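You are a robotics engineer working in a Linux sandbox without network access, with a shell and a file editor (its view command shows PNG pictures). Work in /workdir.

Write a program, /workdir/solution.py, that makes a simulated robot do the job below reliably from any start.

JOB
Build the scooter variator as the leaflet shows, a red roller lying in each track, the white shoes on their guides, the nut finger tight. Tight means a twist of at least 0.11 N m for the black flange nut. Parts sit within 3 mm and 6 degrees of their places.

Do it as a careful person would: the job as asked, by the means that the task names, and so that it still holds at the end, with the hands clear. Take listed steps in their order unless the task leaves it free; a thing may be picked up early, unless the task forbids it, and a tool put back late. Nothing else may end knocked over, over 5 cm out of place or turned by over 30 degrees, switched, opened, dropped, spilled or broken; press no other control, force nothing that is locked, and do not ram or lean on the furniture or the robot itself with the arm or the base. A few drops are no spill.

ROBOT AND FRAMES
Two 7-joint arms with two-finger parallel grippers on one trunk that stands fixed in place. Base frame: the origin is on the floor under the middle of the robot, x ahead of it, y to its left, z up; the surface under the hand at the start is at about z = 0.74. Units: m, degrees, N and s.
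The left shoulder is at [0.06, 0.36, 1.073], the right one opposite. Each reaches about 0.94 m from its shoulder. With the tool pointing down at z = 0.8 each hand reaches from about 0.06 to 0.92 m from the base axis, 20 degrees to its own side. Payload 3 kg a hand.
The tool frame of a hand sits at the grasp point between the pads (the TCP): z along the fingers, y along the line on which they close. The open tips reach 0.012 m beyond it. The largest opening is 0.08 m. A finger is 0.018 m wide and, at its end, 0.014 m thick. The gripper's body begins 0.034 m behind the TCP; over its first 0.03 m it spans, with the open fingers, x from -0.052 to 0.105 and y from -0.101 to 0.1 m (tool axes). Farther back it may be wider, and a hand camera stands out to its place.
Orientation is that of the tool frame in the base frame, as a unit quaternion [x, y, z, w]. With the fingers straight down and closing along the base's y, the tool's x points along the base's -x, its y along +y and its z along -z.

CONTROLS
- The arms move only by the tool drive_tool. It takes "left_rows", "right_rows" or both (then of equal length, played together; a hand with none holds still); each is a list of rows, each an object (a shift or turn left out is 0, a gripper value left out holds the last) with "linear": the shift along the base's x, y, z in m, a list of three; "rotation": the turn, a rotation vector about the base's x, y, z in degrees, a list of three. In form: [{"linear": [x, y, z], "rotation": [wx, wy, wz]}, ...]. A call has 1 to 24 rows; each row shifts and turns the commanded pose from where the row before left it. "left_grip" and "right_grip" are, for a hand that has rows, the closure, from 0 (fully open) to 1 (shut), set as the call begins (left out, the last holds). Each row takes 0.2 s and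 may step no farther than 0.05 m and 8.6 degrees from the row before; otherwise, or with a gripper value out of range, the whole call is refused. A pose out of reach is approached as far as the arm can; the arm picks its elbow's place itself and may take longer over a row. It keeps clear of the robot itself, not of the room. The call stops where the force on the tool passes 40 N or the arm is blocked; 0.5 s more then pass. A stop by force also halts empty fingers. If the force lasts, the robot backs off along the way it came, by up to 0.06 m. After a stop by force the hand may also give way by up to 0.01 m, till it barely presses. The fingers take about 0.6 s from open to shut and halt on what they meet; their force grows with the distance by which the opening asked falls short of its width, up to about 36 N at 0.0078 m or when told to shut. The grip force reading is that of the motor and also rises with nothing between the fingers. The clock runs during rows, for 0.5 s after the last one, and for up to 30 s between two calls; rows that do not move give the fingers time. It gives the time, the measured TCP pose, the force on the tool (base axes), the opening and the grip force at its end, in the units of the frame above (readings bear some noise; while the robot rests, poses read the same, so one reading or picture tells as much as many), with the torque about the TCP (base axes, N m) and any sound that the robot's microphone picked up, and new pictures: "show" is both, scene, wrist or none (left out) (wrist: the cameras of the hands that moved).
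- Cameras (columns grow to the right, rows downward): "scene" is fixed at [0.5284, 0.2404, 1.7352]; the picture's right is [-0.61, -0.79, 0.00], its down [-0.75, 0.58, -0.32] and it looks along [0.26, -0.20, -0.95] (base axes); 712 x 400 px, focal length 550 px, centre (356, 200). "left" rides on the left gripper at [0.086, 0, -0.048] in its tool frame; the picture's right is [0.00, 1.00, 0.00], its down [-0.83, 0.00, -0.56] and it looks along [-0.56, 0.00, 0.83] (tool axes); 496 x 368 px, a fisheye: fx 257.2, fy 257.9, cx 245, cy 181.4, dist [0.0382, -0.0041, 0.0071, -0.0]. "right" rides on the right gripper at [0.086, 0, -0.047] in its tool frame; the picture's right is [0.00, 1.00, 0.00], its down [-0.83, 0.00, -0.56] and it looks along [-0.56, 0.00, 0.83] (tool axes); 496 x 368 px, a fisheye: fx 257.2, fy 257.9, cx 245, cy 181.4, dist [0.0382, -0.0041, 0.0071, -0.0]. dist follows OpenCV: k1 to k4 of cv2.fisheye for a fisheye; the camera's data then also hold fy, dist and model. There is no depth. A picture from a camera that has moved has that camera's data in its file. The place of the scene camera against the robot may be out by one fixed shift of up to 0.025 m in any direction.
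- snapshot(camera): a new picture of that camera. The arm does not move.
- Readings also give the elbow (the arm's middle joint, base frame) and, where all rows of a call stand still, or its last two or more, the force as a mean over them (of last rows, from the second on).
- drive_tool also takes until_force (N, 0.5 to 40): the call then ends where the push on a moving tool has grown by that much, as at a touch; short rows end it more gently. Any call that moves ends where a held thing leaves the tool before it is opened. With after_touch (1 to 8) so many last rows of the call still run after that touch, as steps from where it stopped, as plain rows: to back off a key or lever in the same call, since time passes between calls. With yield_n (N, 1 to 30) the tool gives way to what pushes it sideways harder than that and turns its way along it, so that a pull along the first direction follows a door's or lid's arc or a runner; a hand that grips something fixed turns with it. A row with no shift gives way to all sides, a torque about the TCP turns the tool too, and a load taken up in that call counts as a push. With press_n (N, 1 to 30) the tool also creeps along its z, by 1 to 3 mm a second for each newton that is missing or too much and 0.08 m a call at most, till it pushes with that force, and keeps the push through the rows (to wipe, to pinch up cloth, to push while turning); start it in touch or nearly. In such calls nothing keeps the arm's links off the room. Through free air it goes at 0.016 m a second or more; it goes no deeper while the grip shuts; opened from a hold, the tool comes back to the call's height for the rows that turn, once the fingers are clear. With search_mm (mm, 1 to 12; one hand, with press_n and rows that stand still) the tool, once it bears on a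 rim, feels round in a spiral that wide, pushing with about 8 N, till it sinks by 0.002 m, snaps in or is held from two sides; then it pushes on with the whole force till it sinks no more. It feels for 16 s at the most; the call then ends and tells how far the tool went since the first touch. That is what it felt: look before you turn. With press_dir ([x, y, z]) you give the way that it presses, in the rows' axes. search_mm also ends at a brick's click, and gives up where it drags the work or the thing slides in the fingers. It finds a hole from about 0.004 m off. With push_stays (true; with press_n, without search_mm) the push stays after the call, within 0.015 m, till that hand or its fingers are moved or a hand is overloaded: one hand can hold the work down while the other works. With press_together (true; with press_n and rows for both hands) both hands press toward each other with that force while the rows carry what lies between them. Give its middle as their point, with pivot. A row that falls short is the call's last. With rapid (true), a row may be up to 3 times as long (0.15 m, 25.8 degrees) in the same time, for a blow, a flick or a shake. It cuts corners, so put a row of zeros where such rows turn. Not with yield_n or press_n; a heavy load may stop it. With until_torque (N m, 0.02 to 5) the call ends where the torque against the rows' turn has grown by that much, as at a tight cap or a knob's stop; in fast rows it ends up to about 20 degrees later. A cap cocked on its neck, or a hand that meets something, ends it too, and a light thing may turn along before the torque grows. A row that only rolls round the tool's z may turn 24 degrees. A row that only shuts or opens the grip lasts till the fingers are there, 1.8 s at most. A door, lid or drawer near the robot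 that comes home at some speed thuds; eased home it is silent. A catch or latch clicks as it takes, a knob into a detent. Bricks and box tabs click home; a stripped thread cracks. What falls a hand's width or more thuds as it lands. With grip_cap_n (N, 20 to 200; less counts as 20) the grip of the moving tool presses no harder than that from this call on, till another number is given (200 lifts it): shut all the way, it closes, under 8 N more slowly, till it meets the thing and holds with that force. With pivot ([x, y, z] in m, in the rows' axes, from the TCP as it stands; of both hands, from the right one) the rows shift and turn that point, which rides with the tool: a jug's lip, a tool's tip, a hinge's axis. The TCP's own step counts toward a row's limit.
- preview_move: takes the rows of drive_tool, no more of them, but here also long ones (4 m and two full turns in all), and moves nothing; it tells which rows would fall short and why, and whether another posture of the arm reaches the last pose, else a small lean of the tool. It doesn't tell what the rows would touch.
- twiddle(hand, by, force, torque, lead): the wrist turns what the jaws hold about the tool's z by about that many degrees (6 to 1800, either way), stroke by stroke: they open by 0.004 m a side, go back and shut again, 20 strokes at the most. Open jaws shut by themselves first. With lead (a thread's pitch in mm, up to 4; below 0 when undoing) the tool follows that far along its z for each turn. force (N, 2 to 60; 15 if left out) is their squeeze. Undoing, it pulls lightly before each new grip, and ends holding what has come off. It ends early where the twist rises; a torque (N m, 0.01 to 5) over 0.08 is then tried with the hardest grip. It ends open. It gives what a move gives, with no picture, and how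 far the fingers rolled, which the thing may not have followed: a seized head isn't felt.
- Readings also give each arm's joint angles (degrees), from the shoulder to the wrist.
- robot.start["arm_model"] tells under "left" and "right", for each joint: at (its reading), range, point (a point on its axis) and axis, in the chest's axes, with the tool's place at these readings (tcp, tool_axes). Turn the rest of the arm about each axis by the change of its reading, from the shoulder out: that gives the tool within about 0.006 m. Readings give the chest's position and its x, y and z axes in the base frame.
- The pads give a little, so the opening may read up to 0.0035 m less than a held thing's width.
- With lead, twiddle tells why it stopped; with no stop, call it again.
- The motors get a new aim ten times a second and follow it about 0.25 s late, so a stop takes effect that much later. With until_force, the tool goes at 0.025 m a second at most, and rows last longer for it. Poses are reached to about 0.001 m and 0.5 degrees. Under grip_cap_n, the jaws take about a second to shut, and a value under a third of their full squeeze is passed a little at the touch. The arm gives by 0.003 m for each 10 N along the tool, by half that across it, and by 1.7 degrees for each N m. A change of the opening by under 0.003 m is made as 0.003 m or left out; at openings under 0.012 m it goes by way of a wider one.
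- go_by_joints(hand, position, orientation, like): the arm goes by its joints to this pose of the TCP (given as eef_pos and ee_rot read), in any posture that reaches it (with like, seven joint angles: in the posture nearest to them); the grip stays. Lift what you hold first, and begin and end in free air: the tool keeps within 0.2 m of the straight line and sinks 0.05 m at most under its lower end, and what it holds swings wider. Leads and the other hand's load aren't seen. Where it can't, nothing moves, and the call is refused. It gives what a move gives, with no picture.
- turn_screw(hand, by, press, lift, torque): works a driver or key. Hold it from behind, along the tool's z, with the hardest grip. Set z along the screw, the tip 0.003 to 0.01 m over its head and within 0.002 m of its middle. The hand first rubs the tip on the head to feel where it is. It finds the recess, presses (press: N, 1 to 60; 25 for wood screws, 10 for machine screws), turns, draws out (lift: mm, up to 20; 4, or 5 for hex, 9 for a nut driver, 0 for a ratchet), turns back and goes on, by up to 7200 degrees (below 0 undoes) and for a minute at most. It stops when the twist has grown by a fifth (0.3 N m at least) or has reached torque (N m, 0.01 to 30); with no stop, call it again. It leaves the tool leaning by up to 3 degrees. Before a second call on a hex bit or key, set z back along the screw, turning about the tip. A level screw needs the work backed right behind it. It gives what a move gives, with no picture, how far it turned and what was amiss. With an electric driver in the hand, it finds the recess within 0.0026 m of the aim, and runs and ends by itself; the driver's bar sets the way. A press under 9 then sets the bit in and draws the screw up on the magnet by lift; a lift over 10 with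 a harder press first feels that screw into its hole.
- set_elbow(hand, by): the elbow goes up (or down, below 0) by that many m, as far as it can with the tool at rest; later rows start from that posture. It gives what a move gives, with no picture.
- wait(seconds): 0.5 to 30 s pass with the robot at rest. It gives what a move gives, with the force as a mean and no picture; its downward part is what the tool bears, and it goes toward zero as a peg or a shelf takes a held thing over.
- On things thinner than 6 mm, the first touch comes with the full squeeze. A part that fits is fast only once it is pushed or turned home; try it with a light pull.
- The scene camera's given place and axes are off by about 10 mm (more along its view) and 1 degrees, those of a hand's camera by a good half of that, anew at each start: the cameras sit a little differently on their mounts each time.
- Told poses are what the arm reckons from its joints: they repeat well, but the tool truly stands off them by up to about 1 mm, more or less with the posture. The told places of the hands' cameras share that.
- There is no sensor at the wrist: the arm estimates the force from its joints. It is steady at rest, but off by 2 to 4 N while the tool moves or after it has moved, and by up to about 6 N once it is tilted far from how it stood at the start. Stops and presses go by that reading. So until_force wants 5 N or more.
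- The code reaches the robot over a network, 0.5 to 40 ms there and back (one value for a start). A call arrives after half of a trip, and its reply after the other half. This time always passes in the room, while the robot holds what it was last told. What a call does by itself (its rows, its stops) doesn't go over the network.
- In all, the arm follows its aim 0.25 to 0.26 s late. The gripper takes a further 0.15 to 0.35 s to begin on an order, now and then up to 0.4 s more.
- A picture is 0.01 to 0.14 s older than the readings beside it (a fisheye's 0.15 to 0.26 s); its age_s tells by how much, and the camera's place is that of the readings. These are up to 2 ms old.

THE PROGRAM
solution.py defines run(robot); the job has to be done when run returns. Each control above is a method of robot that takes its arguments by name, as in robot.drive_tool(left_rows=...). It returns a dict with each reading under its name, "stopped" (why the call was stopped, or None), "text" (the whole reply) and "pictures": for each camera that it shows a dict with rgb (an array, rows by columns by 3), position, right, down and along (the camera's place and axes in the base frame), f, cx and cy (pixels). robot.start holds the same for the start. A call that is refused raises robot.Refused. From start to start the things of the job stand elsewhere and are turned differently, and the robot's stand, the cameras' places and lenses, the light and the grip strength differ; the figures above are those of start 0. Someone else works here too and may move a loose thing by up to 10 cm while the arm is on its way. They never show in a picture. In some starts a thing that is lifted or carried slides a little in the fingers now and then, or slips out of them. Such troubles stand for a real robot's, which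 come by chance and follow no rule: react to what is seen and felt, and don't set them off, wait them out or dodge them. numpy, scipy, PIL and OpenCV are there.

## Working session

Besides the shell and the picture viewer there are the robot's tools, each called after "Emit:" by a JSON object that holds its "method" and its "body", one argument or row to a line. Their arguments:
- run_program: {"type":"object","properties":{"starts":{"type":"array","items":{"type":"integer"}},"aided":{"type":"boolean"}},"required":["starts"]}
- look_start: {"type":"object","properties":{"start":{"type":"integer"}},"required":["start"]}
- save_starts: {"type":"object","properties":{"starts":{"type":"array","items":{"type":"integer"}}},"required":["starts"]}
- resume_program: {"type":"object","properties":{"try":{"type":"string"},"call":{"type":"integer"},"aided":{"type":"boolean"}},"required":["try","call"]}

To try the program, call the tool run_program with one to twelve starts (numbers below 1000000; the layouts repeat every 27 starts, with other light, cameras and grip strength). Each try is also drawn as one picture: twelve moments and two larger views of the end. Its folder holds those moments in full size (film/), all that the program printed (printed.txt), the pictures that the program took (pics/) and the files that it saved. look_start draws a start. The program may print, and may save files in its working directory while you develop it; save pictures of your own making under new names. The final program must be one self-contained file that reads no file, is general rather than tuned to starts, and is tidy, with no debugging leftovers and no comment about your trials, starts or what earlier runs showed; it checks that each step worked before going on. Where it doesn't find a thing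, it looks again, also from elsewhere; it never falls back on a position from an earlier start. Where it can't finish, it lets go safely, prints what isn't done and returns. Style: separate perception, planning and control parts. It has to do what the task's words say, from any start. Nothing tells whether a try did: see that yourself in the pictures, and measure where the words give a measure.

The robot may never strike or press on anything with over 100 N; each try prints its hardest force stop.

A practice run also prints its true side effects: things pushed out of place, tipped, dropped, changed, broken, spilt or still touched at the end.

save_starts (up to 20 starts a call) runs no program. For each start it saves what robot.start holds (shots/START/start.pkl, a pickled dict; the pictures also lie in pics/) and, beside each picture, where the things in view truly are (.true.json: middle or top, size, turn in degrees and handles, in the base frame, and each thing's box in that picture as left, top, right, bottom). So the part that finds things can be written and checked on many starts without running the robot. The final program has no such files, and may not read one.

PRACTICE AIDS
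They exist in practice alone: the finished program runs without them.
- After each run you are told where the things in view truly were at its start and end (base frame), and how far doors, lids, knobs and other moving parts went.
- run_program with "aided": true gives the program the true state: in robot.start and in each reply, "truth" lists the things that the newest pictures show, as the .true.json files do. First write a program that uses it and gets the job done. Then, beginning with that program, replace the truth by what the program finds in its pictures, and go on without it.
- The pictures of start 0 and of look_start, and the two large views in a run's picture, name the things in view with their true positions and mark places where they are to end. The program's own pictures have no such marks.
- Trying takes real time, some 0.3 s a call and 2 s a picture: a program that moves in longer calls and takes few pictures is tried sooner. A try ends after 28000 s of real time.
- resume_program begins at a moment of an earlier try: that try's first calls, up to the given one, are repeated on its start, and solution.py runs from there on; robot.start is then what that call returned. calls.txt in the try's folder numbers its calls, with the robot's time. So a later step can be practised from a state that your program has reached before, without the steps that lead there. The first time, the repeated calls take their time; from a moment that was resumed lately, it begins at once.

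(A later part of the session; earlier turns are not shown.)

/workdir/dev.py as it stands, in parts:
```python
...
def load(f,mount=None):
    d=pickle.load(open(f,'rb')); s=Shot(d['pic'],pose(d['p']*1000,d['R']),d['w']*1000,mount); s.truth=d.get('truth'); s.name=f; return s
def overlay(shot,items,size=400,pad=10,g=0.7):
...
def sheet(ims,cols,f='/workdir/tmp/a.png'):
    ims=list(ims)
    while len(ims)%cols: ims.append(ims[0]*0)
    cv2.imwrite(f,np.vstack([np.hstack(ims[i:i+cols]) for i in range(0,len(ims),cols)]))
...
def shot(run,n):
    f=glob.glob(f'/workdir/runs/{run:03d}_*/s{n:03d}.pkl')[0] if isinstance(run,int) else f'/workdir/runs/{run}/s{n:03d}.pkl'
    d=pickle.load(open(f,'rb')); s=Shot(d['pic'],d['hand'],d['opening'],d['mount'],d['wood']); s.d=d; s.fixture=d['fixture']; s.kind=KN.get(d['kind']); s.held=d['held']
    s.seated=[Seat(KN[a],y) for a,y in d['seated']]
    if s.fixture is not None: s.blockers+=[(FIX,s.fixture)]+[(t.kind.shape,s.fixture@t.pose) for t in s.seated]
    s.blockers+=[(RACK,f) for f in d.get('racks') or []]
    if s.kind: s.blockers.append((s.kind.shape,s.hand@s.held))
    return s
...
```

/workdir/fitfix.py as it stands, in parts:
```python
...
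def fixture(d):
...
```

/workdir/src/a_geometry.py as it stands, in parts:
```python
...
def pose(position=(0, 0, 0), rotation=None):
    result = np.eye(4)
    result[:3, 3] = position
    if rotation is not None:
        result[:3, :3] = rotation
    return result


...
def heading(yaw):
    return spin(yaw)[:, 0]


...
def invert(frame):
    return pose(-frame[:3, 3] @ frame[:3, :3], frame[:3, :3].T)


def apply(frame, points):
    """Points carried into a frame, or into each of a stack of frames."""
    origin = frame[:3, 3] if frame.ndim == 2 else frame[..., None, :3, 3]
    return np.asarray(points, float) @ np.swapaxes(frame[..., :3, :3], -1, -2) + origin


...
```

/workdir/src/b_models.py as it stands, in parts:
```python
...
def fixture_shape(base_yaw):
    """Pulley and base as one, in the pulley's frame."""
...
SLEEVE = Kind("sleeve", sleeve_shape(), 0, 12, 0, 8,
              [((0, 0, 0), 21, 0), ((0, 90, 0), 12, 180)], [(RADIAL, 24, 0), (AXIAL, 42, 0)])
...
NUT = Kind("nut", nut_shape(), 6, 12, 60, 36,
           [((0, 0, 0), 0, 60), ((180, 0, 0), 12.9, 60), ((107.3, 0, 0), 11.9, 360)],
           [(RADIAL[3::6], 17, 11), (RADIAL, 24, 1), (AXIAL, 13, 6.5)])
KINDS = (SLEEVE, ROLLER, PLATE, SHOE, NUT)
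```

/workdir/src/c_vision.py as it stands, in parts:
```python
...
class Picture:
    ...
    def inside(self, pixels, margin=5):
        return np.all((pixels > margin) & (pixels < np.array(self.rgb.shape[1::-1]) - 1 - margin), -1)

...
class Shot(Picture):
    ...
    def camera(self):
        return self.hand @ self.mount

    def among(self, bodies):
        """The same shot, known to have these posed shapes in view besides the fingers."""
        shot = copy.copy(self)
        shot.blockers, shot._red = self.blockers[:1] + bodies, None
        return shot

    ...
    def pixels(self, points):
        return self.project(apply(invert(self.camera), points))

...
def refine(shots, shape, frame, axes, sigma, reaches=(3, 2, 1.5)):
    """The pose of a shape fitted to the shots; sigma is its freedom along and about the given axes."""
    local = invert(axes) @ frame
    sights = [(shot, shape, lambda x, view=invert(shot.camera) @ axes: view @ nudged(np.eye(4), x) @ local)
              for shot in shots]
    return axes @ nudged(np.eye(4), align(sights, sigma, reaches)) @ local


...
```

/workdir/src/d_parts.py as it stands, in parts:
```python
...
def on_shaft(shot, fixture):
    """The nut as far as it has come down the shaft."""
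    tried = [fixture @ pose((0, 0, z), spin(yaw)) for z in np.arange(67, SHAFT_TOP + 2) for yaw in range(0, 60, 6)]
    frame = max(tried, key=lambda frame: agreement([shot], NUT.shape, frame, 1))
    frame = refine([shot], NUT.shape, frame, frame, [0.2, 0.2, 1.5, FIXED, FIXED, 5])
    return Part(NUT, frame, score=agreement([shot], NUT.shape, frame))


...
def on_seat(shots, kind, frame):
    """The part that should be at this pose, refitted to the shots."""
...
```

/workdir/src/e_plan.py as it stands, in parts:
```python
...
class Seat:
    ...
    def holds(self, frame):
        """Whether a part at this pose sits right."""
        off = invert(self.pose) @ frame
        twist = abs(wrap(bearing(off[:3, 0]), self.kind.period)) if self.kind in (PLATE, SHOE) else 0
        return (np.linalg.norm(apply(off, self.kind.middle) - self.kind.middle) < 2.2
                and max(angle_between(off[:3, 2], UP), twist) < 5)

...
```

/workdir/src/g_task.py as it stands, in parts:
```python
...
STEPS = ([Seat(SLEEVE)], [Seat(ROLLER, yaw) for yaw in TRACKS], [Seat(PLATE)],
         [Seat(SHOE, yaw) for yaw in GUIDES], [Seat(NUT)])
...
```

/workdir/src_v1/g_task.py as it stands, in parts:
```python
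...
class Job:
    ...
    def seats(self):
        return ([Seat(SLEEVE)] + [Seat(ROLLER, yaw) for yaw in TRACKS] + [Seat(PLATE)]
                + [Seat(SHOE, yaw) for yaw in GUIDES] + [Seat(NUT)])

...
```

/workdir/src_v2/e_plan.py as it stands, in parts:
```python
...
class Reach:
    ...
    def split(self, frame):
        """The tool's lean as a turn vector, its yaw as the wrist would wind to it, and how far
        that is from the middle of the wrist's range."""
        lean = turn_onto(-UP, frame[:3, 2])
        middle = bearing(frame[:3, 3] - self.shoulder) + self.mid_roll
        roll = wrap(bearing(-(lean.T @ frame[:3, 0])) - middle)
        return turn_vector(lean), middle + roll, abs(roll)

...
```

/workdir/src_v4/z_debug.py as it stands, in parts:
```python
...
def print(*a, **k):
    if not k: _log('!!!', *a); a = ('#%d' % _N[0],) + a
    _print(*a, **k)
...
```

```bash
cd /workdir; cat src/g_task.py
```

```text
# ======================================================================================
# The job
# ======================================================================================

BENCH_LEVEL = 740.0
THREAD_PITCH, NUT_TORQUE, NUT_SQUEEZE = 1.25, 0.3, 30
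STEPS = ([Seat(SLEEVE)], [Seat(ROLLER, yaw) for yaw in TRACKS], [Seat(PLATE)],
         [Seat(SHOE, yaw) for yaw in GUIDES], [Seat(NUT)])


class Job:
    """Builds the variator step by step, checking each step before the next."""

    ATTEMPTS = 12

    def __init__(self, robot):
        self.robot = robot
        self.fitter, self.helper = Hand(robot, "left"), Hand(robot, "right")
        self.busy = self.fitter
        self.bench = self.planner = None

    # ---- getting about ----

    def park(self, hand):
        shoulder = hand.reach.shoulder
        goal = tool(shoulder + (440, np.sign(shoulder[1]) * 60, -70), 0)
        if np.linalg.norm(hand.pose - goal) > 5:
            hand.move(shifted(hand.pose, max(0, BENCH_LEVEL + 170 - hand.pose[2, 3]) * UP), goal)

    def make_way_for(self, hand):
        self.park(self.helper if hand is self.fitter else self.fitter)
        self.busy = hand

    def travel(self, hand, goal, opening=None):
        self.make_way_for(hand)
        hand.move(*Room(self.bench).route(hand.reach, hand.pose, goal, hand.points), opening=opening)

    # ---- looking ----

    def look(self, hand):
        shot = hand.look()
        return shot.among(self.bench.bodies() + ([(hand.grasp.kind.shape, shot.hand @ hand.held)] if hand.grasp else []))

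    def look_down_on(self, target, distance):
        """A shot from above, by whichever hand gets there more easily."""
        views = [(*self.planner.viewpoint(hand.reach, hand.pose, hand.mount, target, distance), hand)
                 for hand in (self.fitter, self.helper)]
        cost, frame, hand = min(views, key=lambda view: view[0])
        if cost == NEVER:
            return None
        self.travel(hand, frame, Hand.SPAN)
        return self.look(hand)

    def fixture_in(self, shot):
        """The fixture's pose as this shot shows it, which takes in the arm's own error there."""
        fixture = self.bench.fixture
        return refine([shot], self.bench.shape, fixture, fixture @ pose((0, 0, 50)), [1, 1, 0.7, 0.15, 0.15, 0.3])

    def trued(self, shot):
        """The shot with its pose corrected, so that it shows the fixture where that is known to be."""
        shot.hand = self.bench.fixture @ invert(self.fixture_in(shot)) @ shot.hand
        return shot

    def top_view(self):
        return self.trued(self.look_down_on(apply(self.bench.fixture, RIM_TOP * UP), 160))

    def overviews(self):
        """Pictures of the whole bench: those of the start, then new ones from other places."""
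        for name in ("left", "right", "scene"):
            yield Picture(self.robot.start["pictures"][name])
        for ahead, hand in itertools.product((560, 640), (self.fitter, self.helper)):
            self.make_way_for(hand)
            hand.move(tool((ahead, 0.4 * hand.reach.shoulder[1], BENCH_LEVEL + 280), 180, 25, 0))
            yield hand.look()

    def calibrate(self, hand, fixture, views):
        self.make_way_for(hand)
        shots = []
        for offset, yaw, tilt, toward, opening in views:
            hand.move(tool(fixture[:3, 3] + offset, yaw, tilt, toward), opening=opening)
            shots.append(hand.look())
        hand.mount, base, pulley, score = calibrate(shots, fixture)
        if score < 0.5:
            raise Setback("the pulley can't be made out")
        hand.wood = wood_chroma(shots, base)
        return base, pulley

    def find_fixture(self):
        """Finds the fixture, and by looking at it from all sides, how each camera sits on its hand."""
        for picture in self.overviews():
            rough = find_base(picture, picture.told, np.array([650, 0, BENCH_LEVEL]), 450)
            if rough is None:
                continue
            try:
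                rough, _ = self.calibrate(self.helper, rough, [
                    ((-35, -20, 140), 10, 13, 30, 80), ((-35, -20, 140), 100, 15, 30, 20),
                    ((-25, -10, 130), 160, 17, 30, 48), ((-15, -5, 120), 210, 30, 30, 80)])
                base, pulley = self.calibrate(self.fitter, rough, [
                    ((-10, 2, 120), 80, 0, 0, 80), ((-10, 2, 120), -10, 0, 0, 48), ((-10, 2, 120), -100, 0, 0, 80),
                    ((-10, 2, 120), -190, 0, 0, 20), ((-20, 8, 120), -200, 30, -20, 80)])
                return Bench(pose(pulley[:3, 3], spin(bearing(pulley[:3, 0]))), base)
            except Setback as setback:
                print(f"Setback: {setback}.")
        raise Setback("the fixture is not to be found")

    def survey(self):
        centre = self.bench.fixture[:3, 3]
        for hand, offset, tilt, toward in ((self.fitter, (-45, 260, 170), 30, 0), (self.fitter, (-165, 140, 170), 20, 0),
                                           (self.helper, (-65, -140, 150), 30, 20), (self.helper, (-35, -310, 150), 30, 0),
                                           (self.helper, (-125, -260, 210), 25, 0)):
            self.make_way_for(hand)
            high = shifted(hand.pose, max(0, centre[2] + 150 - hand.pose[2, 3]) * UP)
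            hand.move(high, tool(centre + offset, 180 + toward, tilt, toward), opening=Hand.SPAN)
            shot = self.look(hand)
            self.bench.map_wood(shot)
            self.bench.find_racks(shot)
            self.bench.observe(shot.among(self.bench.bodies()))

    def inspect(self, place, distance):
        shot = self.look_down_on(place * (1, 1, 0) + self.bench.level * UP, distance)
        if shot is not None:
            self.bench.observe(shot)

    def lookouts(self, kind):
        """(place, distance) for each look in a search: at the parts that this kind may have been taken
        for, then all over the bench, nearest places first, and once more with less taken for granted."""
        centre, last = self.bench.fixture[:3, 3], self.busy.pose[:3, 3]
        places = sorted((centre + (x, y, 0) for x in (-140, 90) for y in (-440, -280, -120, 0, 120, 280)),
                        key=lambda place: gap(place, last))
        for distance in (260, 190):
            for part in sorted(self.bench.parts, key=lambda part: part.score):
                if part.kind.tint == kind.tint and part.score < CLEAR_MATCH:
                    yield part.middle, 150
            yield from ((place, distance) for place in places)
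            self.bench.upset.add(kind)
            for part in self.bench.parts:
                part.score = min(part.score, FAIR_MATCH)

    def choose(self, seat):
        """The next move toward filling a seat. Searches the bench for as long as there is none."""
        for lookout in self.lookouts(seat.kind):
            move = self.planner.next_move([part for part in self.bench.of_kind(seat.kind) if self.planner.tries(part) < 3], seat)
            if move is not None:
                return move
            self.inspect(*lookout)
        move = self.planner.next_move(self.bench.of_kind(seat.kind), seat)
        if move is None:
            raise Setback(f"no {seat.kind.name} is to be seen within reach")
        return move

    # ---- taking up and setting down ----

    def locate(self, hand, part, grasp):
        """Comes up to a part and measures it from two distances; None if it isn't as it was known."""
        self.travel(hand, backed(grasp.pose, 105), grasp.opening)
        far = self.look(hand)
        hand.move(backed(grasp.pose, 42))
        near = self.look(hand)
        alike = [kind for kind in KINDS if kind.tint == part.kind.tint]
        seen = self.bench.identify([far, near], near.pixels(part.anchor), alike)
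        self.bench.parts.remove(part)
        if seen is None:
            self.planner.letdowns.append(grasp.pose)
            self.bench.observe(far)
        else:
            seen.score = 1.0
            self.bench.add(seen)
        self.bench.observe(near)
        same = seen in self.bench.parts and (seen.kind, seen.rest) == (part.kind, part.rest)
        return seen if same and np.linalg.norm(seen.middle - part.middle) < 7 else None

    def pick(self, hand, part, grasp):
        """Takes hold of a part; returns False, and leaves it alone, if it has to be taken another way."""
        part = self.locate(hand, part, grasp)
        if part is None:
            return False
        grasp.aim_at(part)
        if Room(self.bench, part).headroom(grasp.pose, hand_points(grasp.opening)) < -2.5:
            return False
        self.planner.letdowns.append(grasp.pose)
        hand.move(backed(grasp.pose, 24))
        if not hand.feel(grasp.pose) and np.linalg.norm(hand.pose[:3, 3] - grasp.pose[:3, 3]) > 2.5:
            raise Setback(f"the fingers met something at the {part.kind.name}")
        hand.hold_at(grasp.pose, 1.0)
        held = grasp.held.copy()
        held[[0, 2], 3] = (invert(hand.pose) @ grasp.pose @ held)[[0, 2], 3]
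        hand.grip(grasp, held)
        self.planner.letdowns.pop()
        self.bench.take(part)
        return True

    def put_down(self, hand, frame, part):
        self.travel(hand, shifted(frame, 16 * UP))
        spare = apply(frame, hand_points(round(hand.opening)))[:, 2].min() - self.bench.level
        hand.feel(shifted(frame, -min(4, spare - 1) * UP), 6, 2.5)
        hand.set_opening(hand.opening + 12)
        self.bench.add(part)
        hand.move(backed(hand.pose, 30))

    def fetch(self, seat):
        """Gets a part for this seat into the fitting hand, by way of a nearer place if need be."""
        for _ in range(10):
            reach, part, grasp, landing = self.choose(seat)
            hand = self.fitter if reach is self.fitter.reach else self.helper
            if not self.pick(hand, part, grasp):
                continue
            if landing is None:
                self.feel_held(lifted=False)
                return hand.rise(18)
            hand.rise(18)
            self.put_down(hand, *landing)
        raise Setback(f"the {seat.kind.name} didn't come within reach")

    # ---- fitting ----

    def feel_held(self, lifted):
        """Measures how the part sits in the fitting hand; returns the shot."""
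        hand = self.fitter
        shot = self.look(hand)
        held, score = in_hand(shot, hand.grasp.kind, hand.held, lifted)
        if hand.grasp.kind is ROLLER:
            return shot
        if score > FAIR_MATCH:
            hand.held = held
        elif score > 0 and lifted:
            raise Setback(f"the {hand.grasp.kind.name} has shifted in the fingers")
        return shot

    def sight(self):
        """Measures how the part sits in the fingers now; returns the fixture's pose as seen with it."""
        return self.fixture_in(self.feel_held(lifted=True))

    def approach(self, seat):
        """Brings the held part over its seat; returns the seat's turn that it is aimed at, and the fixture."""
        hand, fixture = self.fitter, self.bench.fixture
        for looked in (False, True, True, True):
            cost, equal = self.planner.seating(Room(self.bench), seat, hand.held)
            if cost == NEVER:
                break
            frame = seat.tool_pose(fixture, equal, hand.held, seat.entry + 20)
            if looked and np.linalg.norm(turn_vector(frame @ invert(hand.pose))) < 16:
                return equal, fixture
            self.travel(hand, frame)
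            fixture = self.sight()
        raise Setback(f"the {seat.kind.name} sits badly in the fingers")

    def press_down(self, frame, slack):
        """Lowers the held part to a tool pose, feeling for the way where it catches; returns whether it got there."""
        hand = self.fitter
        for searching in (False, True, False, True, False):
            if searching:
                hand.search(2)
                frame = pose((*hand.pose[:2, 3], frame[2, 3]), frame[:3, :3])
            else:
                hand.feel(frame, 7)
            if hand.pose[2, 3] < frame[2, 3] + slack:
                return True
        return False

    def lower(self, seat, equal, fixture):
        """Lowers the held part into its seat, with a look before each narrow; returns whether it got there."""
        hand = self.fitter
        for height in seat.narrows:
            if not self.press_down(seat.tool_pose(fixture, equal, hand.held, height + 6), 2):
                return False
            fixture = self.sight()
            hand.hold_at(seat.tool_pose(fixture, equal, hand.held, height + 3))
        return self.press_down(seat.tool_pose(fixture, equal, hand.held, seat.depth), seat.slack)

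    def draw_back(self):
        """Lets go of a part in the variator, and looks at it from there."""
        hand = self.fitter
        hand.set_opening(hand.opening + 6)
        hand.rise(45)
        hand.set_opening(50)
        return self.trued(self.look(hand))

    def screw_down(self, seat):
        """Runs the nut down its thread until it sits low and stands fast against the fingers."""
        hand = self.fitter
        for _ in range(5):
            any(hand.twiddle(1800, NUT_TORQUE, THREAD_PITCH) for _ in range(4))
            nut = on_shaft(self.draw_back(), self.bench.fixture)
            if nut.score < FAIR_MATCH:
                break
            grasp = self.planner.on_flats(nut)
            hand.move(backed(grasp.pose, 20), opening=grasp.opening)
            hand.feel(grasp.pose)
            if seat.holds(invert(self.bench.fixture) @ nut.pose) and hand.wrench(90, NUT_SQUEEZE):
                return
        raise Setback("the nut doesn't come tight")

    def check(self, seat, shots):
        """The part on a seat as the shots show it, and whether it sits right."""
        frame = self.bench.fixture @ seat.pose
        part = on_shaft(shots[-1], self.bench.fixture) if seat.kind is NUT else on_seat(shots, seat.kind, frame)
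        return part, part.score > FAIR_MATCH and seat.holds(invert(self.bench.fixture) @ part.pose)

    def insert(self, seat):
        hand = self.fitter
        for _ in range(3):
            equal, fixture = self.approach(seat)
            if self.lower(seat, equal, fixture):
                break
            hand.feel(shifted(hand.pose, (seat.entry + 20) * UP), 20)
        else:
            raise Setback(f"the {seat.kind.name} doesn't go in")
        if seat.kind is NUT:
            self.screw_down(seat)
        self.bench.seated.append(seat)
        shots = [self.draw_back()]
        part, good = self.check(seat, shots)
        if not good or part.score < SURE_MATCH:
            part, good = self.check(seat, shots + [self.top_view()])
        if not good:
            self.bench.seated.remove(seat)
            raise Setback(f"the {seat.kind.name} doesn't sit right")

    # ---- the whole ----

    def let_go(self, seat):
        """Sets down what the busy hand holds, and draws it back."""
        hand = self.busy
        if hand.grasp:
            hand.rise(max(0, self.bench.level + 110 - hand.pose[2, 3]))
            part = Part(hand.grasp.kind, hand.pose @ hand.held)
            plan = self.planner.landing(Room(self.bench), part, seat, [(0, hand.reach, hand.grasp, hand.held)])
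            if plan is None:
                raise Setback(f"there is no room to set the {part.kind.name} down")
            return self.put_down(hand, *plan[2:])
        hand.set_opening(max(hand.opening + 6, 24))
        hand.move(backed(hand.pose, 30))

    def recover(self, seat):
        place = self.busy.pose[:3, 3]
        self.bench.upset.add(seat.kind)
        self.let_go(seat)
        self.inspect(place, 230)

    def fit(self, seat):
        for attempt in range(self.ATTEMPTS):
            try:
                if attempt:
                    self.recover(seat)
                self.fetch(seat)
                return self.insert(seat)
            except Setback as setback:
                print(f"Setback: {setback}.")
        raise Setback(f"the {seat.kind.name} could not be fitted")

    def run(self):
        if self.bench is None:
            self.bench = self.find_fixture()
            self.planner = Planner(self.bench, self.fitter.reach, self.helper.reach)
            self.survey()
        for seats in STEPS:
            for seat in seats:
                if seat not in self.bench.seated:
                    self.fit(seat)
            shot = self.top_view()
            for seat in seats:
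                self.check(seat, [shot])
        self.park(self.fitter)
        self.park(self.helper)


def run(robot):
    Job(robot).run()
```

```bash
cd /workdir; cat dev.py; cat lg.py; cat show.py; cat t11.py; cat t16.py; cat t20.py; ls runs | tail -30; ls tmp | head -50
```

```text
import glob,pickle,json,time
exec(''.join(open(f).read() for f in sorted(glob.glob('/workdir/src/[a-g]_*.py'))))
np.set_printoptions(precision=2,suppress=True,linewidth=170)
def load(f,mount=None):
    d=pickle.load(open(f,'rb')); s=Shot(d['pic'],pose(d['p']*1000,d['R']),d['w']*1000,mount); s.truth=d.get('truth'); s.name=f; return s
def overlay(shot,items,size=400,pad=10,g=0.7):
    tr=[shot.trace(sh,invert(shot.camera)@fr)[1] for sh,fr in items]; uv=np.vstack(tr)
    if not len(uv): return np.zeros((size,size,3),np.uint8)
    c=(uv.min(0)+uv.max(0))/2; half=(uv.max(0)-uv.min(0)).max()/2+pad; k=size/2/half
    M=np.array([[-k,0,size/2+k*c[0]],[0,-k,size/2+k*c[1]]])
    im=cv2.warpAffine(np.ascontiguousarray(shot.rgb[:,:,::-1]),M,(size,size),flags=cv2.INTER_CUBIC); im=(255*(im/255.)**g).astype(np.uint8)
    for t,col in zip(tr,itertools.cycle([(0,255,0),(255,0,255),(0,255,255),(255,255,0)])):
        for p in t: cv2.circle(im,tuple(int(round(a)) for a in M@[*p,1]),1,col,-1)
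    return im
def sheet(ims,cols,f='/workdir/tmp/a.png'):
    ims=list(ims)
    while len(ims)%cols: ims.append(ims[0]*0)
    cv2.imwrite(f,np.vstack([np.hstack(ims[i:i+cols]) for i in range(0,len(ims),cols)]))
KN={k.name:k for k in KINDS}; FIX=fixture_shape(0)
def shot(run,n):
    f=glob.glob(f'/workdir/runs/{run:03d}_*/s{n:03d}.pkl')[0] if isinstance(run,int) else f'/workdir/runs/{run}/s{n:03d}.pkl'
    d=pickle.load(open(f,'rb')); s=Shot(d['pic'],d['hand'],d['opening'],d['mount'],d['wood']); s.d=d; s.fixture=d['fixture']; s.kind=KN.get(d['kind']); s.held=d['held']
    s.seated=[Seat(KN[a],y) for a,y in d['seated']]
    if s.fixture is not None: s.blockers+=[(FIX,s.fixture)]+[(t.kind.shape,s.fixture@t.pose) for t in s.seated]
    s.blockers+=[(RACK,f) for f in d.get('racks') or []]
    if s.kind: s.blockers.append((s.kind.shape,s.hand@s.held))
    return s
def rel(a,b): return ' '.join('%.2f'%v for v in a[:3,3]-b[:3,3])+' / '+' '.join('%.2f'%v for v in turn_vector(a[:3,:3]@b[:3,:3].T))
def bench_of(f):
    cp=pickle.load(open('/workdir/runs/'+f,'rb')); b=Bench(cp['fixture'],cp.get('base',cp['fixture'])); b.seen,b.wood=cp['seen'],cp['wood']; b.racks=cp['racks']; b.upset={KN[k] for k in cp['upset']}; b.seated=[Seat(KN[a],y) for a,y in cp['seated']]
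    b.parts=[Part(KN[n],*r) for n,*r in cp['parts']]
    ch=np.array([0,0,1073.]); return b,Planner(b,Reach('left',ch),Reach('right',ch))
def hmap(b,without=None,f='/workdir/tmp/a.png'):
    h=np.maximum(*b.heights(without)); im=np.zeros(h.shape+(3,),np.uint8); im[b.seen]=(60,60,60); im[b.wood]=(60,110,150)
    im[h>0]=np.c_[np.clip(100+2*h[h>0],0,255),np.clip(h[h>0],0,255),0*h[h>0]]
    cv2.imwrite(f,cv2.resize(im[::-1,::-1],None,fx=1.5,fy=1.5,interpolation=cv2.INTER_NEAREST))
import sys,glob,re
f=glob.glob(f'/workdir/runs/{sys.argv[1]}*/log.txt')[0] if '_' not in sys.argv[1] else f'/workdir/runs/{sys.argv[1]}/log.txt'
a,b=(int(sys.argv[2]),int(sys.argv[3])) if len(sys.argv)>3 else (None,None)
n=0
for l in open(f):
    m=re.match(r'  #(\d+)',l)
    if m: n=int(m.group(1))
    if a is None:
        if not m or 'stopped' in l or 'twiddle' in l: print((l.rstrip() if m else '%d '%n+l.rstrip())[:200])
    elif a<=n<=b: print(l.rstrip()[:900])
import sys
from dev import *
run=sys.argv[1]; scale=float(sys.argv[2]); cols=int(sys.argv[3]); ims=[]
for n in sys.argv[4:]:
    im=shot(run,int(n)).rgb[::-1,::-1,::-1]
    if scale>1: im=im[20:260,110:390]
    im=cv2.resize(np.ascontiguousarray(im),None,fx=scale,fy=scale,interpolation=cv2.INTER_CUBIC if scale>1 else cv2.INTER_AREA)
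    cv2.putText(im,n,(5,im.shape[0]-8),0,0.6,(0,255,255),2); ims.append(im)
sheet(ims,cols)
from dev import *
NAME={'pulley sleeve':SLEEVE,'ramp plate':PLATE,'red roller weight':ROLLER,'white guide shoe':SHOE,'black flange nut':NUT}
L,R=Reach('left',np.array([0,0,1073.])),Reach('right',np.array([0,0,1073.]))
def world(st):
    B=Bench(pose((785,60,740)),pose((785,60,740))); B.wood=(B.cells[...,0]>570)&(B.cells[...,0]<(925 if st==4 else 980))&(B.cells[...,1]<470); B.wood|=(B.cells[...,0]>570)&(B.cells[...,0]<1000)&(B.cells[...,1]<-40); B.seen[:]=True
    T={}
    for f in glob.glob(f'shots/{st}/**/*.true.json',recursive=True):
        j=json.load(open(f)); j=j if isinstance(j,list) else j.get('things',j)
        for t in j:
            if t['name'] in NAME: T[tuple(t['centre'])]=t
    for c,t in T.items():
        k=NAME[t['name']]; yaw=t['yaw']+{PLATE:90,NUT:30}.get(k,0)
        B.parts.append(Part(k,pose((c[0]*1e3,c[1]*1e3,748 if k is ROLLER else 740),spin(yaw))@k.rests[0][0]))
    return B
def say(f): return '%s%d/%d(%d,%d)'%(f[0].side[0],f[1].tilt,f[0].stretch(f[1].pose),*f[3].middle[:2])
if __name__=='__main__':
  for st in range(14):
    B=world(st); P=Planner(B,L,R); out=[]; t0=time.time()
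    for seat in [Seat(SLEEVE)]+[Seat(ROLLER,y) for y in TRACKS]+[Seat(PLATE)]+[Seat(SHOE,y) for y in GUIDES]+[Seat(NUT)]:
        ps=B.of_kind(seat.kind)
        if not ps: out.append('missing'); continue
        (c,g),p=min(((P.fitting(p,seat),p) for p in ps),key=lambda a:a[0][0])
        if g: out.append('%s:%.1f'%(seat.kind.name[:2],c))
        else:
            f=P.ferrying(p,seat)
            out.append('%s>%s'%(seat.kind.name[:2],'NONE(%d,%d)'%tuple(p.middle[:2]) if not f else say(f)))
        B.parts.remove(p); B.seated.append(seat)
    print(st,'%.0fs'%(time.time()-t0),' '.join(out))
from t11 import *
rng=np.random.default_rng(0)
import collections
res=collections.Counter()
for trial in range(60):
    B=world(trial%14); P=Planner(B,L,R)
    kind=[SLEEVE,ROLLER,SHOE,NUT][trial%4]; rest=rng.integers(1,len(kind.rests))
    order=list(KINDS); B.parts=[p for p in B.parts if order.index(p.kind)>=order.index(kind)]
    if kind in (SHOE,NUT): B.seated=[Seat(PLATE)]
    B.parts.remove(B.of_kind(kind)[0])
    while True:
        xy=np.array([rng.uniform(600,860),rng.uniform(*((0,330) if kind is ROLLER else (-220,120)))])
        p=Part(kind,pose((*xy,740),spin(rng.uniform(0,360)))@kind.rests[rest][0],rest)
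        if B.heights()[B.cell(p.points)].max()==0: break
    B.parts.append(p); seat=Seat(kind,{ROLLER:30}.get(kind,0)); out=[]; t0=time.time()
    for k in range(6):
        c,g=P.fitting(p,seat)
        if g: out.append('FIT'); break
        f=P.ferrying(p,seat)
        if not f: out.append('NONE'); break
        out.append(say(f)+'w%d o%d r%d'%(f[1].width,f[1].offset,f[3].rest)); B.parts.remove(p); p=f[3]; B.parts.append(p)
    res[out[-1]]+=1
    print(kind.name[:4],rest,xy.round(),'%.0fs'%(time.time()-t0),*out)
print(res)
# survey on recorded shots
from dev import *
import sys
from multiprocessing import Pool
NAME={'pulley sleeve':SLEEVE,'ramp plate':PLATE,'red roller weight':ROLLER,'white guide shoe':SHOE,'black flange nut':NUT}
def job(run):
    ns=sorted(int(f[-7:-4]) for f in glob.glob(f'runs/{run}/s*.pkl')); S=[shot(run,n) for n in ns[:16]]; S=[s for s in S if s.fixture is not None][:5]
    B=Bench(S[0].fixture,S[0].d.get('base') if S[0].d.get('base') is not None else S[0].fixture); T={}; t0=time.time()
    for s in S:
        B.map_wood(s); B.find_racks(s); B.observe(s.among(B.bodies()))
        for t in s.d['truth'] or []:
            if t['name'] in NAME: T[tuple(t['centre'])]=NAME[t['name']]
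    out=['R(%.1f,%.1f,%.1f)%.2f'%(*f[:2,3],bearing(f[:3,0]),agreement(S[:1],RACK,f)) for f in B.racks]; hmap(B,f='tmp/h_%s.png'%run)
    for c,k in T.items():
        m=[p for p in B.parts if gap(p.middle,np.array(c)*1e3)<15]
        for p in m: B.parts.remove(p)
        out.append('%s:%s'%(k.name[:3],'MISS' if not m else ('' if m[0].kind is k and not m[0].rest else 'AS-%s%d '%(m[0].kind.name,m[0].rest))+'%.2f/%.0f'%(m[0].score,np.linalg.norm(m[0].middle-np.array(c)*1e3))))
    return '%s %.0fs '%(run,time.time()-t0)+' '.join(out)+' FALSE '+' '.join('%s%d(%d,%d)%.2f'%(p.kind.name,p.rest,*p.middle[:2],p.score) for p in B.parts)
if __name__=='__main__':
    for l in Pool(2).map(job,sys.argv[1:],1): print(l)
006_start2
006_start4
006_start6
007_start0
008_start0
009_start0
010_start0
011_start0
012_start0
013_start0
014_start0
015_start0
016_start1
016_start2
017_start0
018_start0
019_start0
020_start1
020_start3
020_start4
020_start5
021_start5
022_start10
022_start2
022_start6
022_start7
022_start8
022_start9
023_start10
024_start10
a.png
b.png
c.png
calR.npy
cals.pkl
feats.pkl
fix.npy
h_020_start1.png
h_020_start4.png
h_022_start10.png
h_022_start2.png
h_022_start6.png
h_022_start7.png
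h_022_start8.png
h_022_start9.png
m0.png
m6.png
```

```bash
cd /workdir; export OMP_NUM_THREADS=1; time python t11.py 2>&1 | cut -c1-330
```

```text
0 10s sl:4.9 ro:1.8 ro:0.0 ro:0.0 ro:0.8 ro:3.8 ro:3.8 ra>r-20/695(677,-96) sh:4.4 sh>r0/539(629,-160) sh>r0/604(629,-160) nu>r28/698(661,-128)
1 13s sl>r0/666(661,-48) ro:1.8 ro:0.0 ro:0.0 ro:1.1 ro:3.8 ro:3.8 ra>r44/700(645,-32) sh:1.4 sh>r0/594(661,-128) sh>r0/536(629,-160) nu>r0/669(661,-128)
2 12s sl:5.0 ro:1.8 ro:0.0 ro:0.0 ro:1.5 ro:3.8 ro:4.0 ra>r10/694(661,-80) sh>r0/592(645,-144) sh>r0/646(693,-80) sh>r0/633(629,-160) nu>r0/581(629,-160)
3 8s sl:4.9 ro:1.8 ro:0.0 ro:0.0 ro:1.5 ro:3.8 ro:3.8 ra>r10/695(645,-48) sh:1.4 sh:0.8 sh>r0/575(629,-160) nu>r44/698(693,-80)
4 10s sl:4.9 ro:1.8 ro:0.0 ro:0.0 ro:3.5 ro:5.7 ro:5.9 ra>r-20/696(645,-32) sh:1.4 sh>r0/663(693,-64) sh>r0/495(629,-160) nu>r0/625(629,-160)
5 11s sl:5.0 ro:1.8 ro:0.0 ro:0.0 ro:1.5 ro:3.8 ro:3.8 ra>r28/691(693,-80) sh:1.4 sh>r0/605(661,-128) sh>r0/652(661,-128) nu>r0/696(661,-128)
6 12s sl:4.9 ro:1.8 ro:0.0 ro:0.0 ro:1.5 ro:3.8 ro:3.7 ra>r-20/694(693,-80) sh:1.4 sh>r0/663(661,-128) sh>r0/575(629,-160) nu>r-20/688(661,-128)
7 11s sl:4.9 ro:1.8 ro:0.0 ro:0.0 ro:1.5 ro:3.8 ro:3.8 ra>r-10/692(645,-48) sh:1.4 sh>r0/562(629,-160) sh>r-10/696(661,-128) nu>r0/664(645,-144)
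8 11s sl:7.2 ro:1.8 ro:0.0 ro:0.0 ro:1.5 ro:3.8 ro:3.8 ra>r-20/700(645,-32) sh:1.4 sh>r0/648(693,-80) sh>r0/571(645,-144) nu>r20/694(661,-128)
9 11s sl:4.9 ro:1.8 ro:0.0 ro:0.0 ro:1.5 ro:3.8 ro:3.8 ra>r-20/701(677,-96) sh:3.2 sh>r28/696(693,-80) sh>r0/656(661,-128) nu>r0/677(661,-128)
10 9s sl:4.9 ro:1.8 ro:0.0 ro:0.0 ro:1.5 ro:3.8 ro:3.8 ra>r44/706(645,16) sh:1.4 sh:0.8 sh>r0/543(629,-160) nu>r0/602(661,-128)
11 12s sl:4.9 ro:1.8 ro:0.0 ro:0.0 ro:1.5 ro:3.8 ro:3.8 ra>r-10/699(661,-96) sh>r0/635(661,-128) sh>r-10/669(693,-80) sh>r0/555(629,-160) nu>r28/698(693,-80)
12 12s sl:5.0 ro:1.8 ro:0.0 ro:0.0 ro:1.5 ro:3.8 ro:3.8 ra>r28/698(661,-80) sh>r0/685(693,-64) sh>r0/593(661,-128) sh>r-10/678(661,-128) nu>r0/688(693,-80)
13 10s sl:4.9 ro:1.8 ro:0.0 ro:0.0 ro:1.1 ro:3.8 ro:3.8 ra>r-20/694(661,-64) sh:1.4 sh>r0/640(693,-80) sh>r0/593(645,-144) nu>r28/691(661,-128)
real	2m32.786s
user	2m20.993s
sys	0m11.739s
```

View /workdir/tmp/h_022_start9.png

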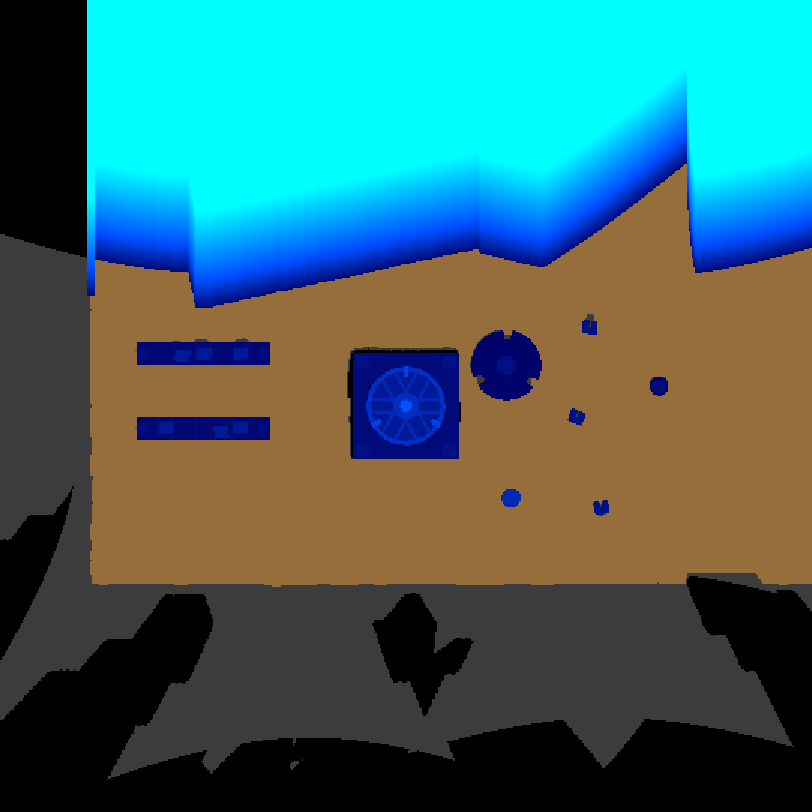

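```bash
cd /workdir; cat > t21.py <<'EOF'
# seat check on filled and empty seats, in recorded views without a held part
from dev import *
import sys, collections
from multiprocessing import Pool
ALL=[s for seats in STEPS for s in seats]
def job(run):
    out=[]
    for n in sorted(int(f[-7:-4]) for f in glob.glob(f'runs/{run}/s*.pkl')):
        s=shot(run,n)
        if s.fixture is None or s.kind or s.wood is None: continue
        c=apply(s.fixture,(0,0,49)); d=np.linalg.norm(s.camera[:3,3]-c); px=s.pixels(c)
        if d>260 or not s.inside(px,70) or s.opening<45: continue
        sh=fixture_shape(0)
        fx=refine([s],sh,s.fixture,s.fixture@pose((0,0,50)),[1,1,.7,.15,.15,.3]); s.hand=s.fixture@invert(fx)@s.hand
        have={(t.kind.name,t.yaw) for t in s.seated}
        last=max([KINDS.index(t.kind) for t in s.seated]+[-1])
        for seat in ALL:
            k=KINDS.index(seat.kind); full=(seat.kind.name,seat.yaw) in have
            nxt=last if len([t for t in s.seated if t.kind is KINDS[last]])<len(STEPS[last]) and last>=0 else last+1
            if (full and k==last) or (not full and k==nxt):
                others=[(sh,s.fixture)]+[(t.kind.shape,s.fixture@t.pose) for t in s.seated if (t.kind.name,t.yaw)!=(seat.kind.name,seat.yaw)]
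                t=s.among(others+[(seat.kind.shape,s.fixture@seat.pose)])
                p=on_shaft(t,s.fixture) if seat.kind is NUT else on_seat([t],seat.kind,s.fixture@seat.pose)
                out.append((seat.kind.name,full,'top' if s.opening>70 else 'back',p.score,seat.holds(invert(s.fixture)@p.pose),run,n,seat.yaw))
    return out
if __name__=='__main__':
    R=sum(Pool(2).map(job,sys.argv[1:],1),[]); pickle.dump(R,open('tmp/seats.pkl','wb'))
    G=collections.defaultdict(list)
    for r in R: G[r[:3]].append(r[3:])
    for k in sorted(G):
        v=sorted(G[k]); sc=np.array([a[0] for a in v]); w=v[:4] if k[1] else v[-4:]
        print(k,len(v),np.percentile(sc,[0,10,50,90,100]),'holds %.2f'%np.mean([a[1] for a in v]),[('%.2f'%a[0],a[2][-7:],a[3],a[4]) for a in w])
EOF
export OMP_NUM_THREADS=1; time python t21.py 022_start2 022_start6 022_start7 022_start8 022_start9 022_start10 020_start1 020_start3 020_start4
```

```text
('nut', False, 'back') 9 [0.23 0.24 0.3  0.8  0.81] holds 1.00 [('0.33', '_start1', 319, 0), ('0.78', '_start2', 387, 0), ('0.80', '_start6', 410, 0), ('0.81', '_start7', 344, 0)]
('nut', False, 'top') 6 [0.62 0.62 0.64 0.66 0.67] holds 1.00 [('0.63', '_start3', 291, 0), ('0.65', '_start1', 321, 0), ('0.66', '_start7', 306, 0), ('0.67', '_start2', 347, 0)]
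('nut', True, 'back') 6 [0.72 0.72 0.75 0.81 0.84] holds 1.00 [('0.72', '_start2', 396, 0), ('0.73', '_start6', 419, 0), ('0.73', '_start7', 353, 0), ('0.77', '_start1', 357, 0)]
('nut', True, 'top') 8 [0.75 0.76 0.8  0.82 0.82] holds 0.00 [('0.75', '_start1', 359, 0), ('0.76', '_start2', 398, 0), ('0.78', '_start1', 361, 0), ('0.79', '_start4', 380, 0)]
('ramp plate', False, 'back') 7 [0.05 0.06 0.09 0.13 0.13] holds 1.00 [('0.09', 'start10', 238, 0), ('0.12', '_start2', 176, 0), ('0.12', '_start4', 186, 0), ('0.13', '_start3', 176, 0)]
('ramp plate', False, 'top') 9 [0.09 0.39 0.52 0.54 0.55] holds 1.00 [('0.52', '_start4', 188, 0), ('0.52', 'start10', 240, 0), ('0.53', '_start2', 178, 0), ('0.55', '_start1', 187, 0)]
('ramp plate', True, 'back') 7 [0.72 0.74 0.76 0.77 0.77] holds 1.00 [('0.72', '_start4', 225, 0), ('0.75', '_start6', 270, 0), ('0.75', '_start7', 224, 0), ('0.76', '_start3', 215, 0)]
('ramp plate', True, 'top') 7 [0.83 0.83 0.84 0.86 0.86] holds 1.00 [('0.83', '_start4', 227, 0), ('0.84', '_start6', 272, 0), ('0.84', 'start10', 298, 0), ('0.84', '_start3', 217, 0)]
('roller', False, 'back') 190 [-0.16 -0.1   0.    0.    0.02] holds 1.00 [('0.01', '_start4', 97, 330), ('0.02', '_start3', 95, 330), ('0.02', '_start9', 100, 330), ('0.02', '_start1', 108, 330)]
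('roller', False, 'top') 94 [-0.42  0.    0.    0.    0.86] holds 1.00 [('0.00', '_start9', 61, 330), ('0.00', '_start9', 191, 330), ('0.12', '_start8', 223, 270), ('0.86', '_start8', 192, 270)]
('roller', True, 'back') 182 [0.   0.   0.71 0.98 0.99] holds 1.00 [('0.00', '_start1', 147, 30), ('0.00', '_start1', 165, 270), ('0.00', '_start1', 185, 150), ('0.00', '_start3', 114, 90)]
('roller', True, 'top') 134 [0.   0.78 0.89 0.92 0.95] holds 1.00 [('0.00', 'start10', 256, 90), ('0.00', 'start10', 256, 150), ('0.00', 'start10', 256, 210), ('0.00', 'start10', 256, 270)]
('shoe', False, 'back') 39 [-0.1  -0.08  0.15  0.26  0.28] holds 1.00 [('0.26', '_start3', 237, 240), ('0.26', '_start6', 331, 240), ('0.27', '_start4', 245, 240), ('0.28', '_start7', 247, 240)]
('shoe', False, 'top') 28 [0.05 0.08 0.14 0.23 0.24] holds 1.00 [('0.23', '_start4', 227, 0), ('0.24', '_start6', 272, 240), ('0.24', 'start10', 298, 0), ('0.24', '_start2', 233, 0)]
('shoe', True, 'back') 45 [0.49 0.63 0.76 0.87 0.93] holds 1.00 [('0.49', '_start2', 345, 120), ('0.55', '_start2', 308, 0), ('0.60', '_start4', 336, 0), ('0.62', '_start6', 331, 0)]
('shoe', True, 'top') 26 [0.43 0.7  0.79 0.85 0.87] holds 1.00 [('0.43', '_start4', 287, 120), ('0.54', '_start4', 287, 0), ('0.69', '_start4', 283, 120), ('0.71', '_start1', 321, 240)]
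('sleeve', False, 'top') 9 [0.4  0.43 0.5  0.53 0.58] holds 1.00 [('0.52', '_start3', 30, 0), ('0.52', '_start8', 30, 0), ('0.52', 'start10', 30, 0), ('0.58', '_start2', 30, 0)]
('sleeve', True, 'back') 9 [0.34 0.4  0.59 0.67 0.68] holds 1.00 [('0.34', '_start7', 57, 0), ('0.41', '_start8', 57, 0), ('0.55', '_start6', 57, 0), ('0.58', 'start10', 57, 0)]
('sleeve', True, 'top') 11 [0.82 0.82 0.86 0.89 0.92] holds 1.00 [('0.82', '_start6', 59, 0), ('0.82', '_start9', 61, 0), ('0.83', '_start7', 59, 0), ('0.84', '_start2', 57, 0)]
real	0m27.473s
user	0m48.759s
sys	0m1.206s
```

```bash
cd /workdir; cat > t22.py <<'EOF'
from dev import *
for run in '022_start2 022_start6 022_start7 022_start8 022_start9 022_start10 020_start1 020_start3 020_start4'.split():
    ns=sorted(int(f[-7:-4]) for f in glob.glob(f'runs/{run}/s*.pkl')); S=[shot(run,n) for n in ns[:24]]
    ref=[s for s in S if s.kind][0]; out=[]
    for s in S[4:9]:
        s.mount,s.wood=ref.mount,ref.wood; sh=fixture_shape(0); seat=STEPS[0][0]
        t=s.among([(sh,ref.fixture)])
        fx=refine([t],sh,ref.fixture,ref.fixture@pose((0,0,50)),[1,1,.7,.15,.15,.3]); t.hand=ref.fixture@invert(fx)@t.hand
        out.append(on_seat([t.among([(sh,ref.fixture),(SLEEVE.shape,ref.fixture@seat.pose)])],SLEEVE,ref.fixture@seat.pose).score)
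    print(run,np.array(out))
ims=[]
for run,n in (('022_start7',57),('022_start8',57),('022_start6',57)):
    s=shot(run,n); ims.append(overlay(s,[(SLEEVE.shape,s.fixture@STEPS[0][0].pose)],330,25))
sheet(ims,3)
EOF
export OMP_NUM_THREADS=1; time python t22.py
```

```text
022_start2 [0.39 0.26 0.35 0.39 0.85]
022_start6 [0.33 0.2  0.36 0.4  0.84]
022_start7 [0.34 0.25 0.42 0.42 0.81]
022_start8 [0.39 0.15 0.23 0.38 0.78]
022_start9 [0.32 0.15 0.35 0.41 0.79]
022_start10 [0.32 0.22 0.26 0.47 0.75]
020_start1 [0.33 0.2  0.17 0.38 0.77]
020_start3 [0.34 0.25 0.15 0.45 0.77]
020_start4 [0.26 0.3  0.32 0.35 0.78]
real	0m2.300s
user	0m2.213s
sys	0m0.068s
```

View /workdir/tmp/a.png

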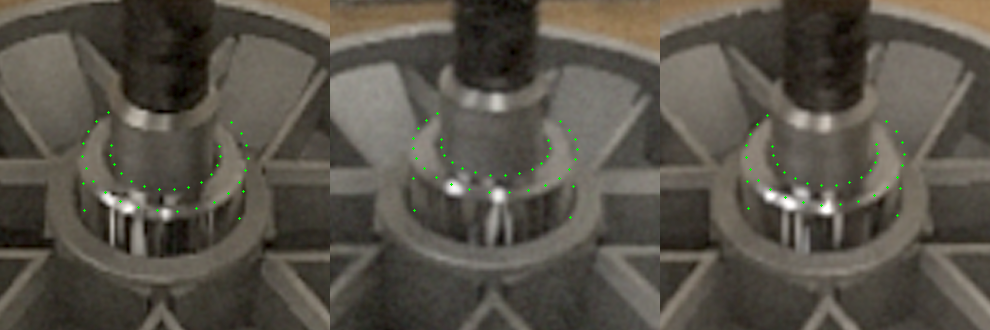

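```bash
cd /workdir; cat > t22.py <<'EOF'
from dev import *
R=pickle.load(open('tmp/seats.pkl','rb')); ims=[]
def ring(s,r,z): 
    p=apply(s.fixture,[(*(a*heading(y)[:2]),z) for a in r for y in range(0,360,10)]); px=s.pixels(p).astype(np.float32)
    return np.median(cv2.remap(s.image,px[None,:,0],px[None,:,1],cv2.INTER_LINEAR).mean(-1))
for name,full,view,score,holds,run,n,yaw in sorted(R,key=lambda r:r[:3]):
    if name in('sleeve','nut') and view=='top':
        s=shot(run,n); fx=refine([s],FIX,s.fixture,s.fixture@pose((0,0,50)),[1,1,.7,.15,.15,.3]); s.hand=s.fixture@invert(fx)@s.hand
        if name=='sleeve': print(name,full,'%.2f'%(ring(s,(9.3,10,10.7),53.6)/ring(s,(14.5,15,15.5),45.1)),end='; ')
        if run[-1] in '276' : 
            im=overlay(s,[(SLEEVE.shape,s.fixture@STEPS[0][0].pose)],160,22); ims.append(im)
sheet(ims,6)
EOF
export OMP_NUM_THREADS=1; time python t22.py
```

```text
sleeve False 0.27; sleeve False 0.38; sleeve False 0.39; sleeve False 0.37; sleeve False 0.40; sleeve False 0.34; sleeve False 0.36; sleeve False 0.35; sleeve False 0.39; sleeve True 1.08; sleeve True 1.20; sleeve True 1.41; sleeve True 1.36; sleeve True 1.22; sleeve True 1.22; sleeve True 1.29; sleeve True 1.27; sleeve True 1.35; sleeve True 1.19; sleeve True 1.28; 
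real	0m1.392s
user	0m1.345s
sys	0m0.044s
```

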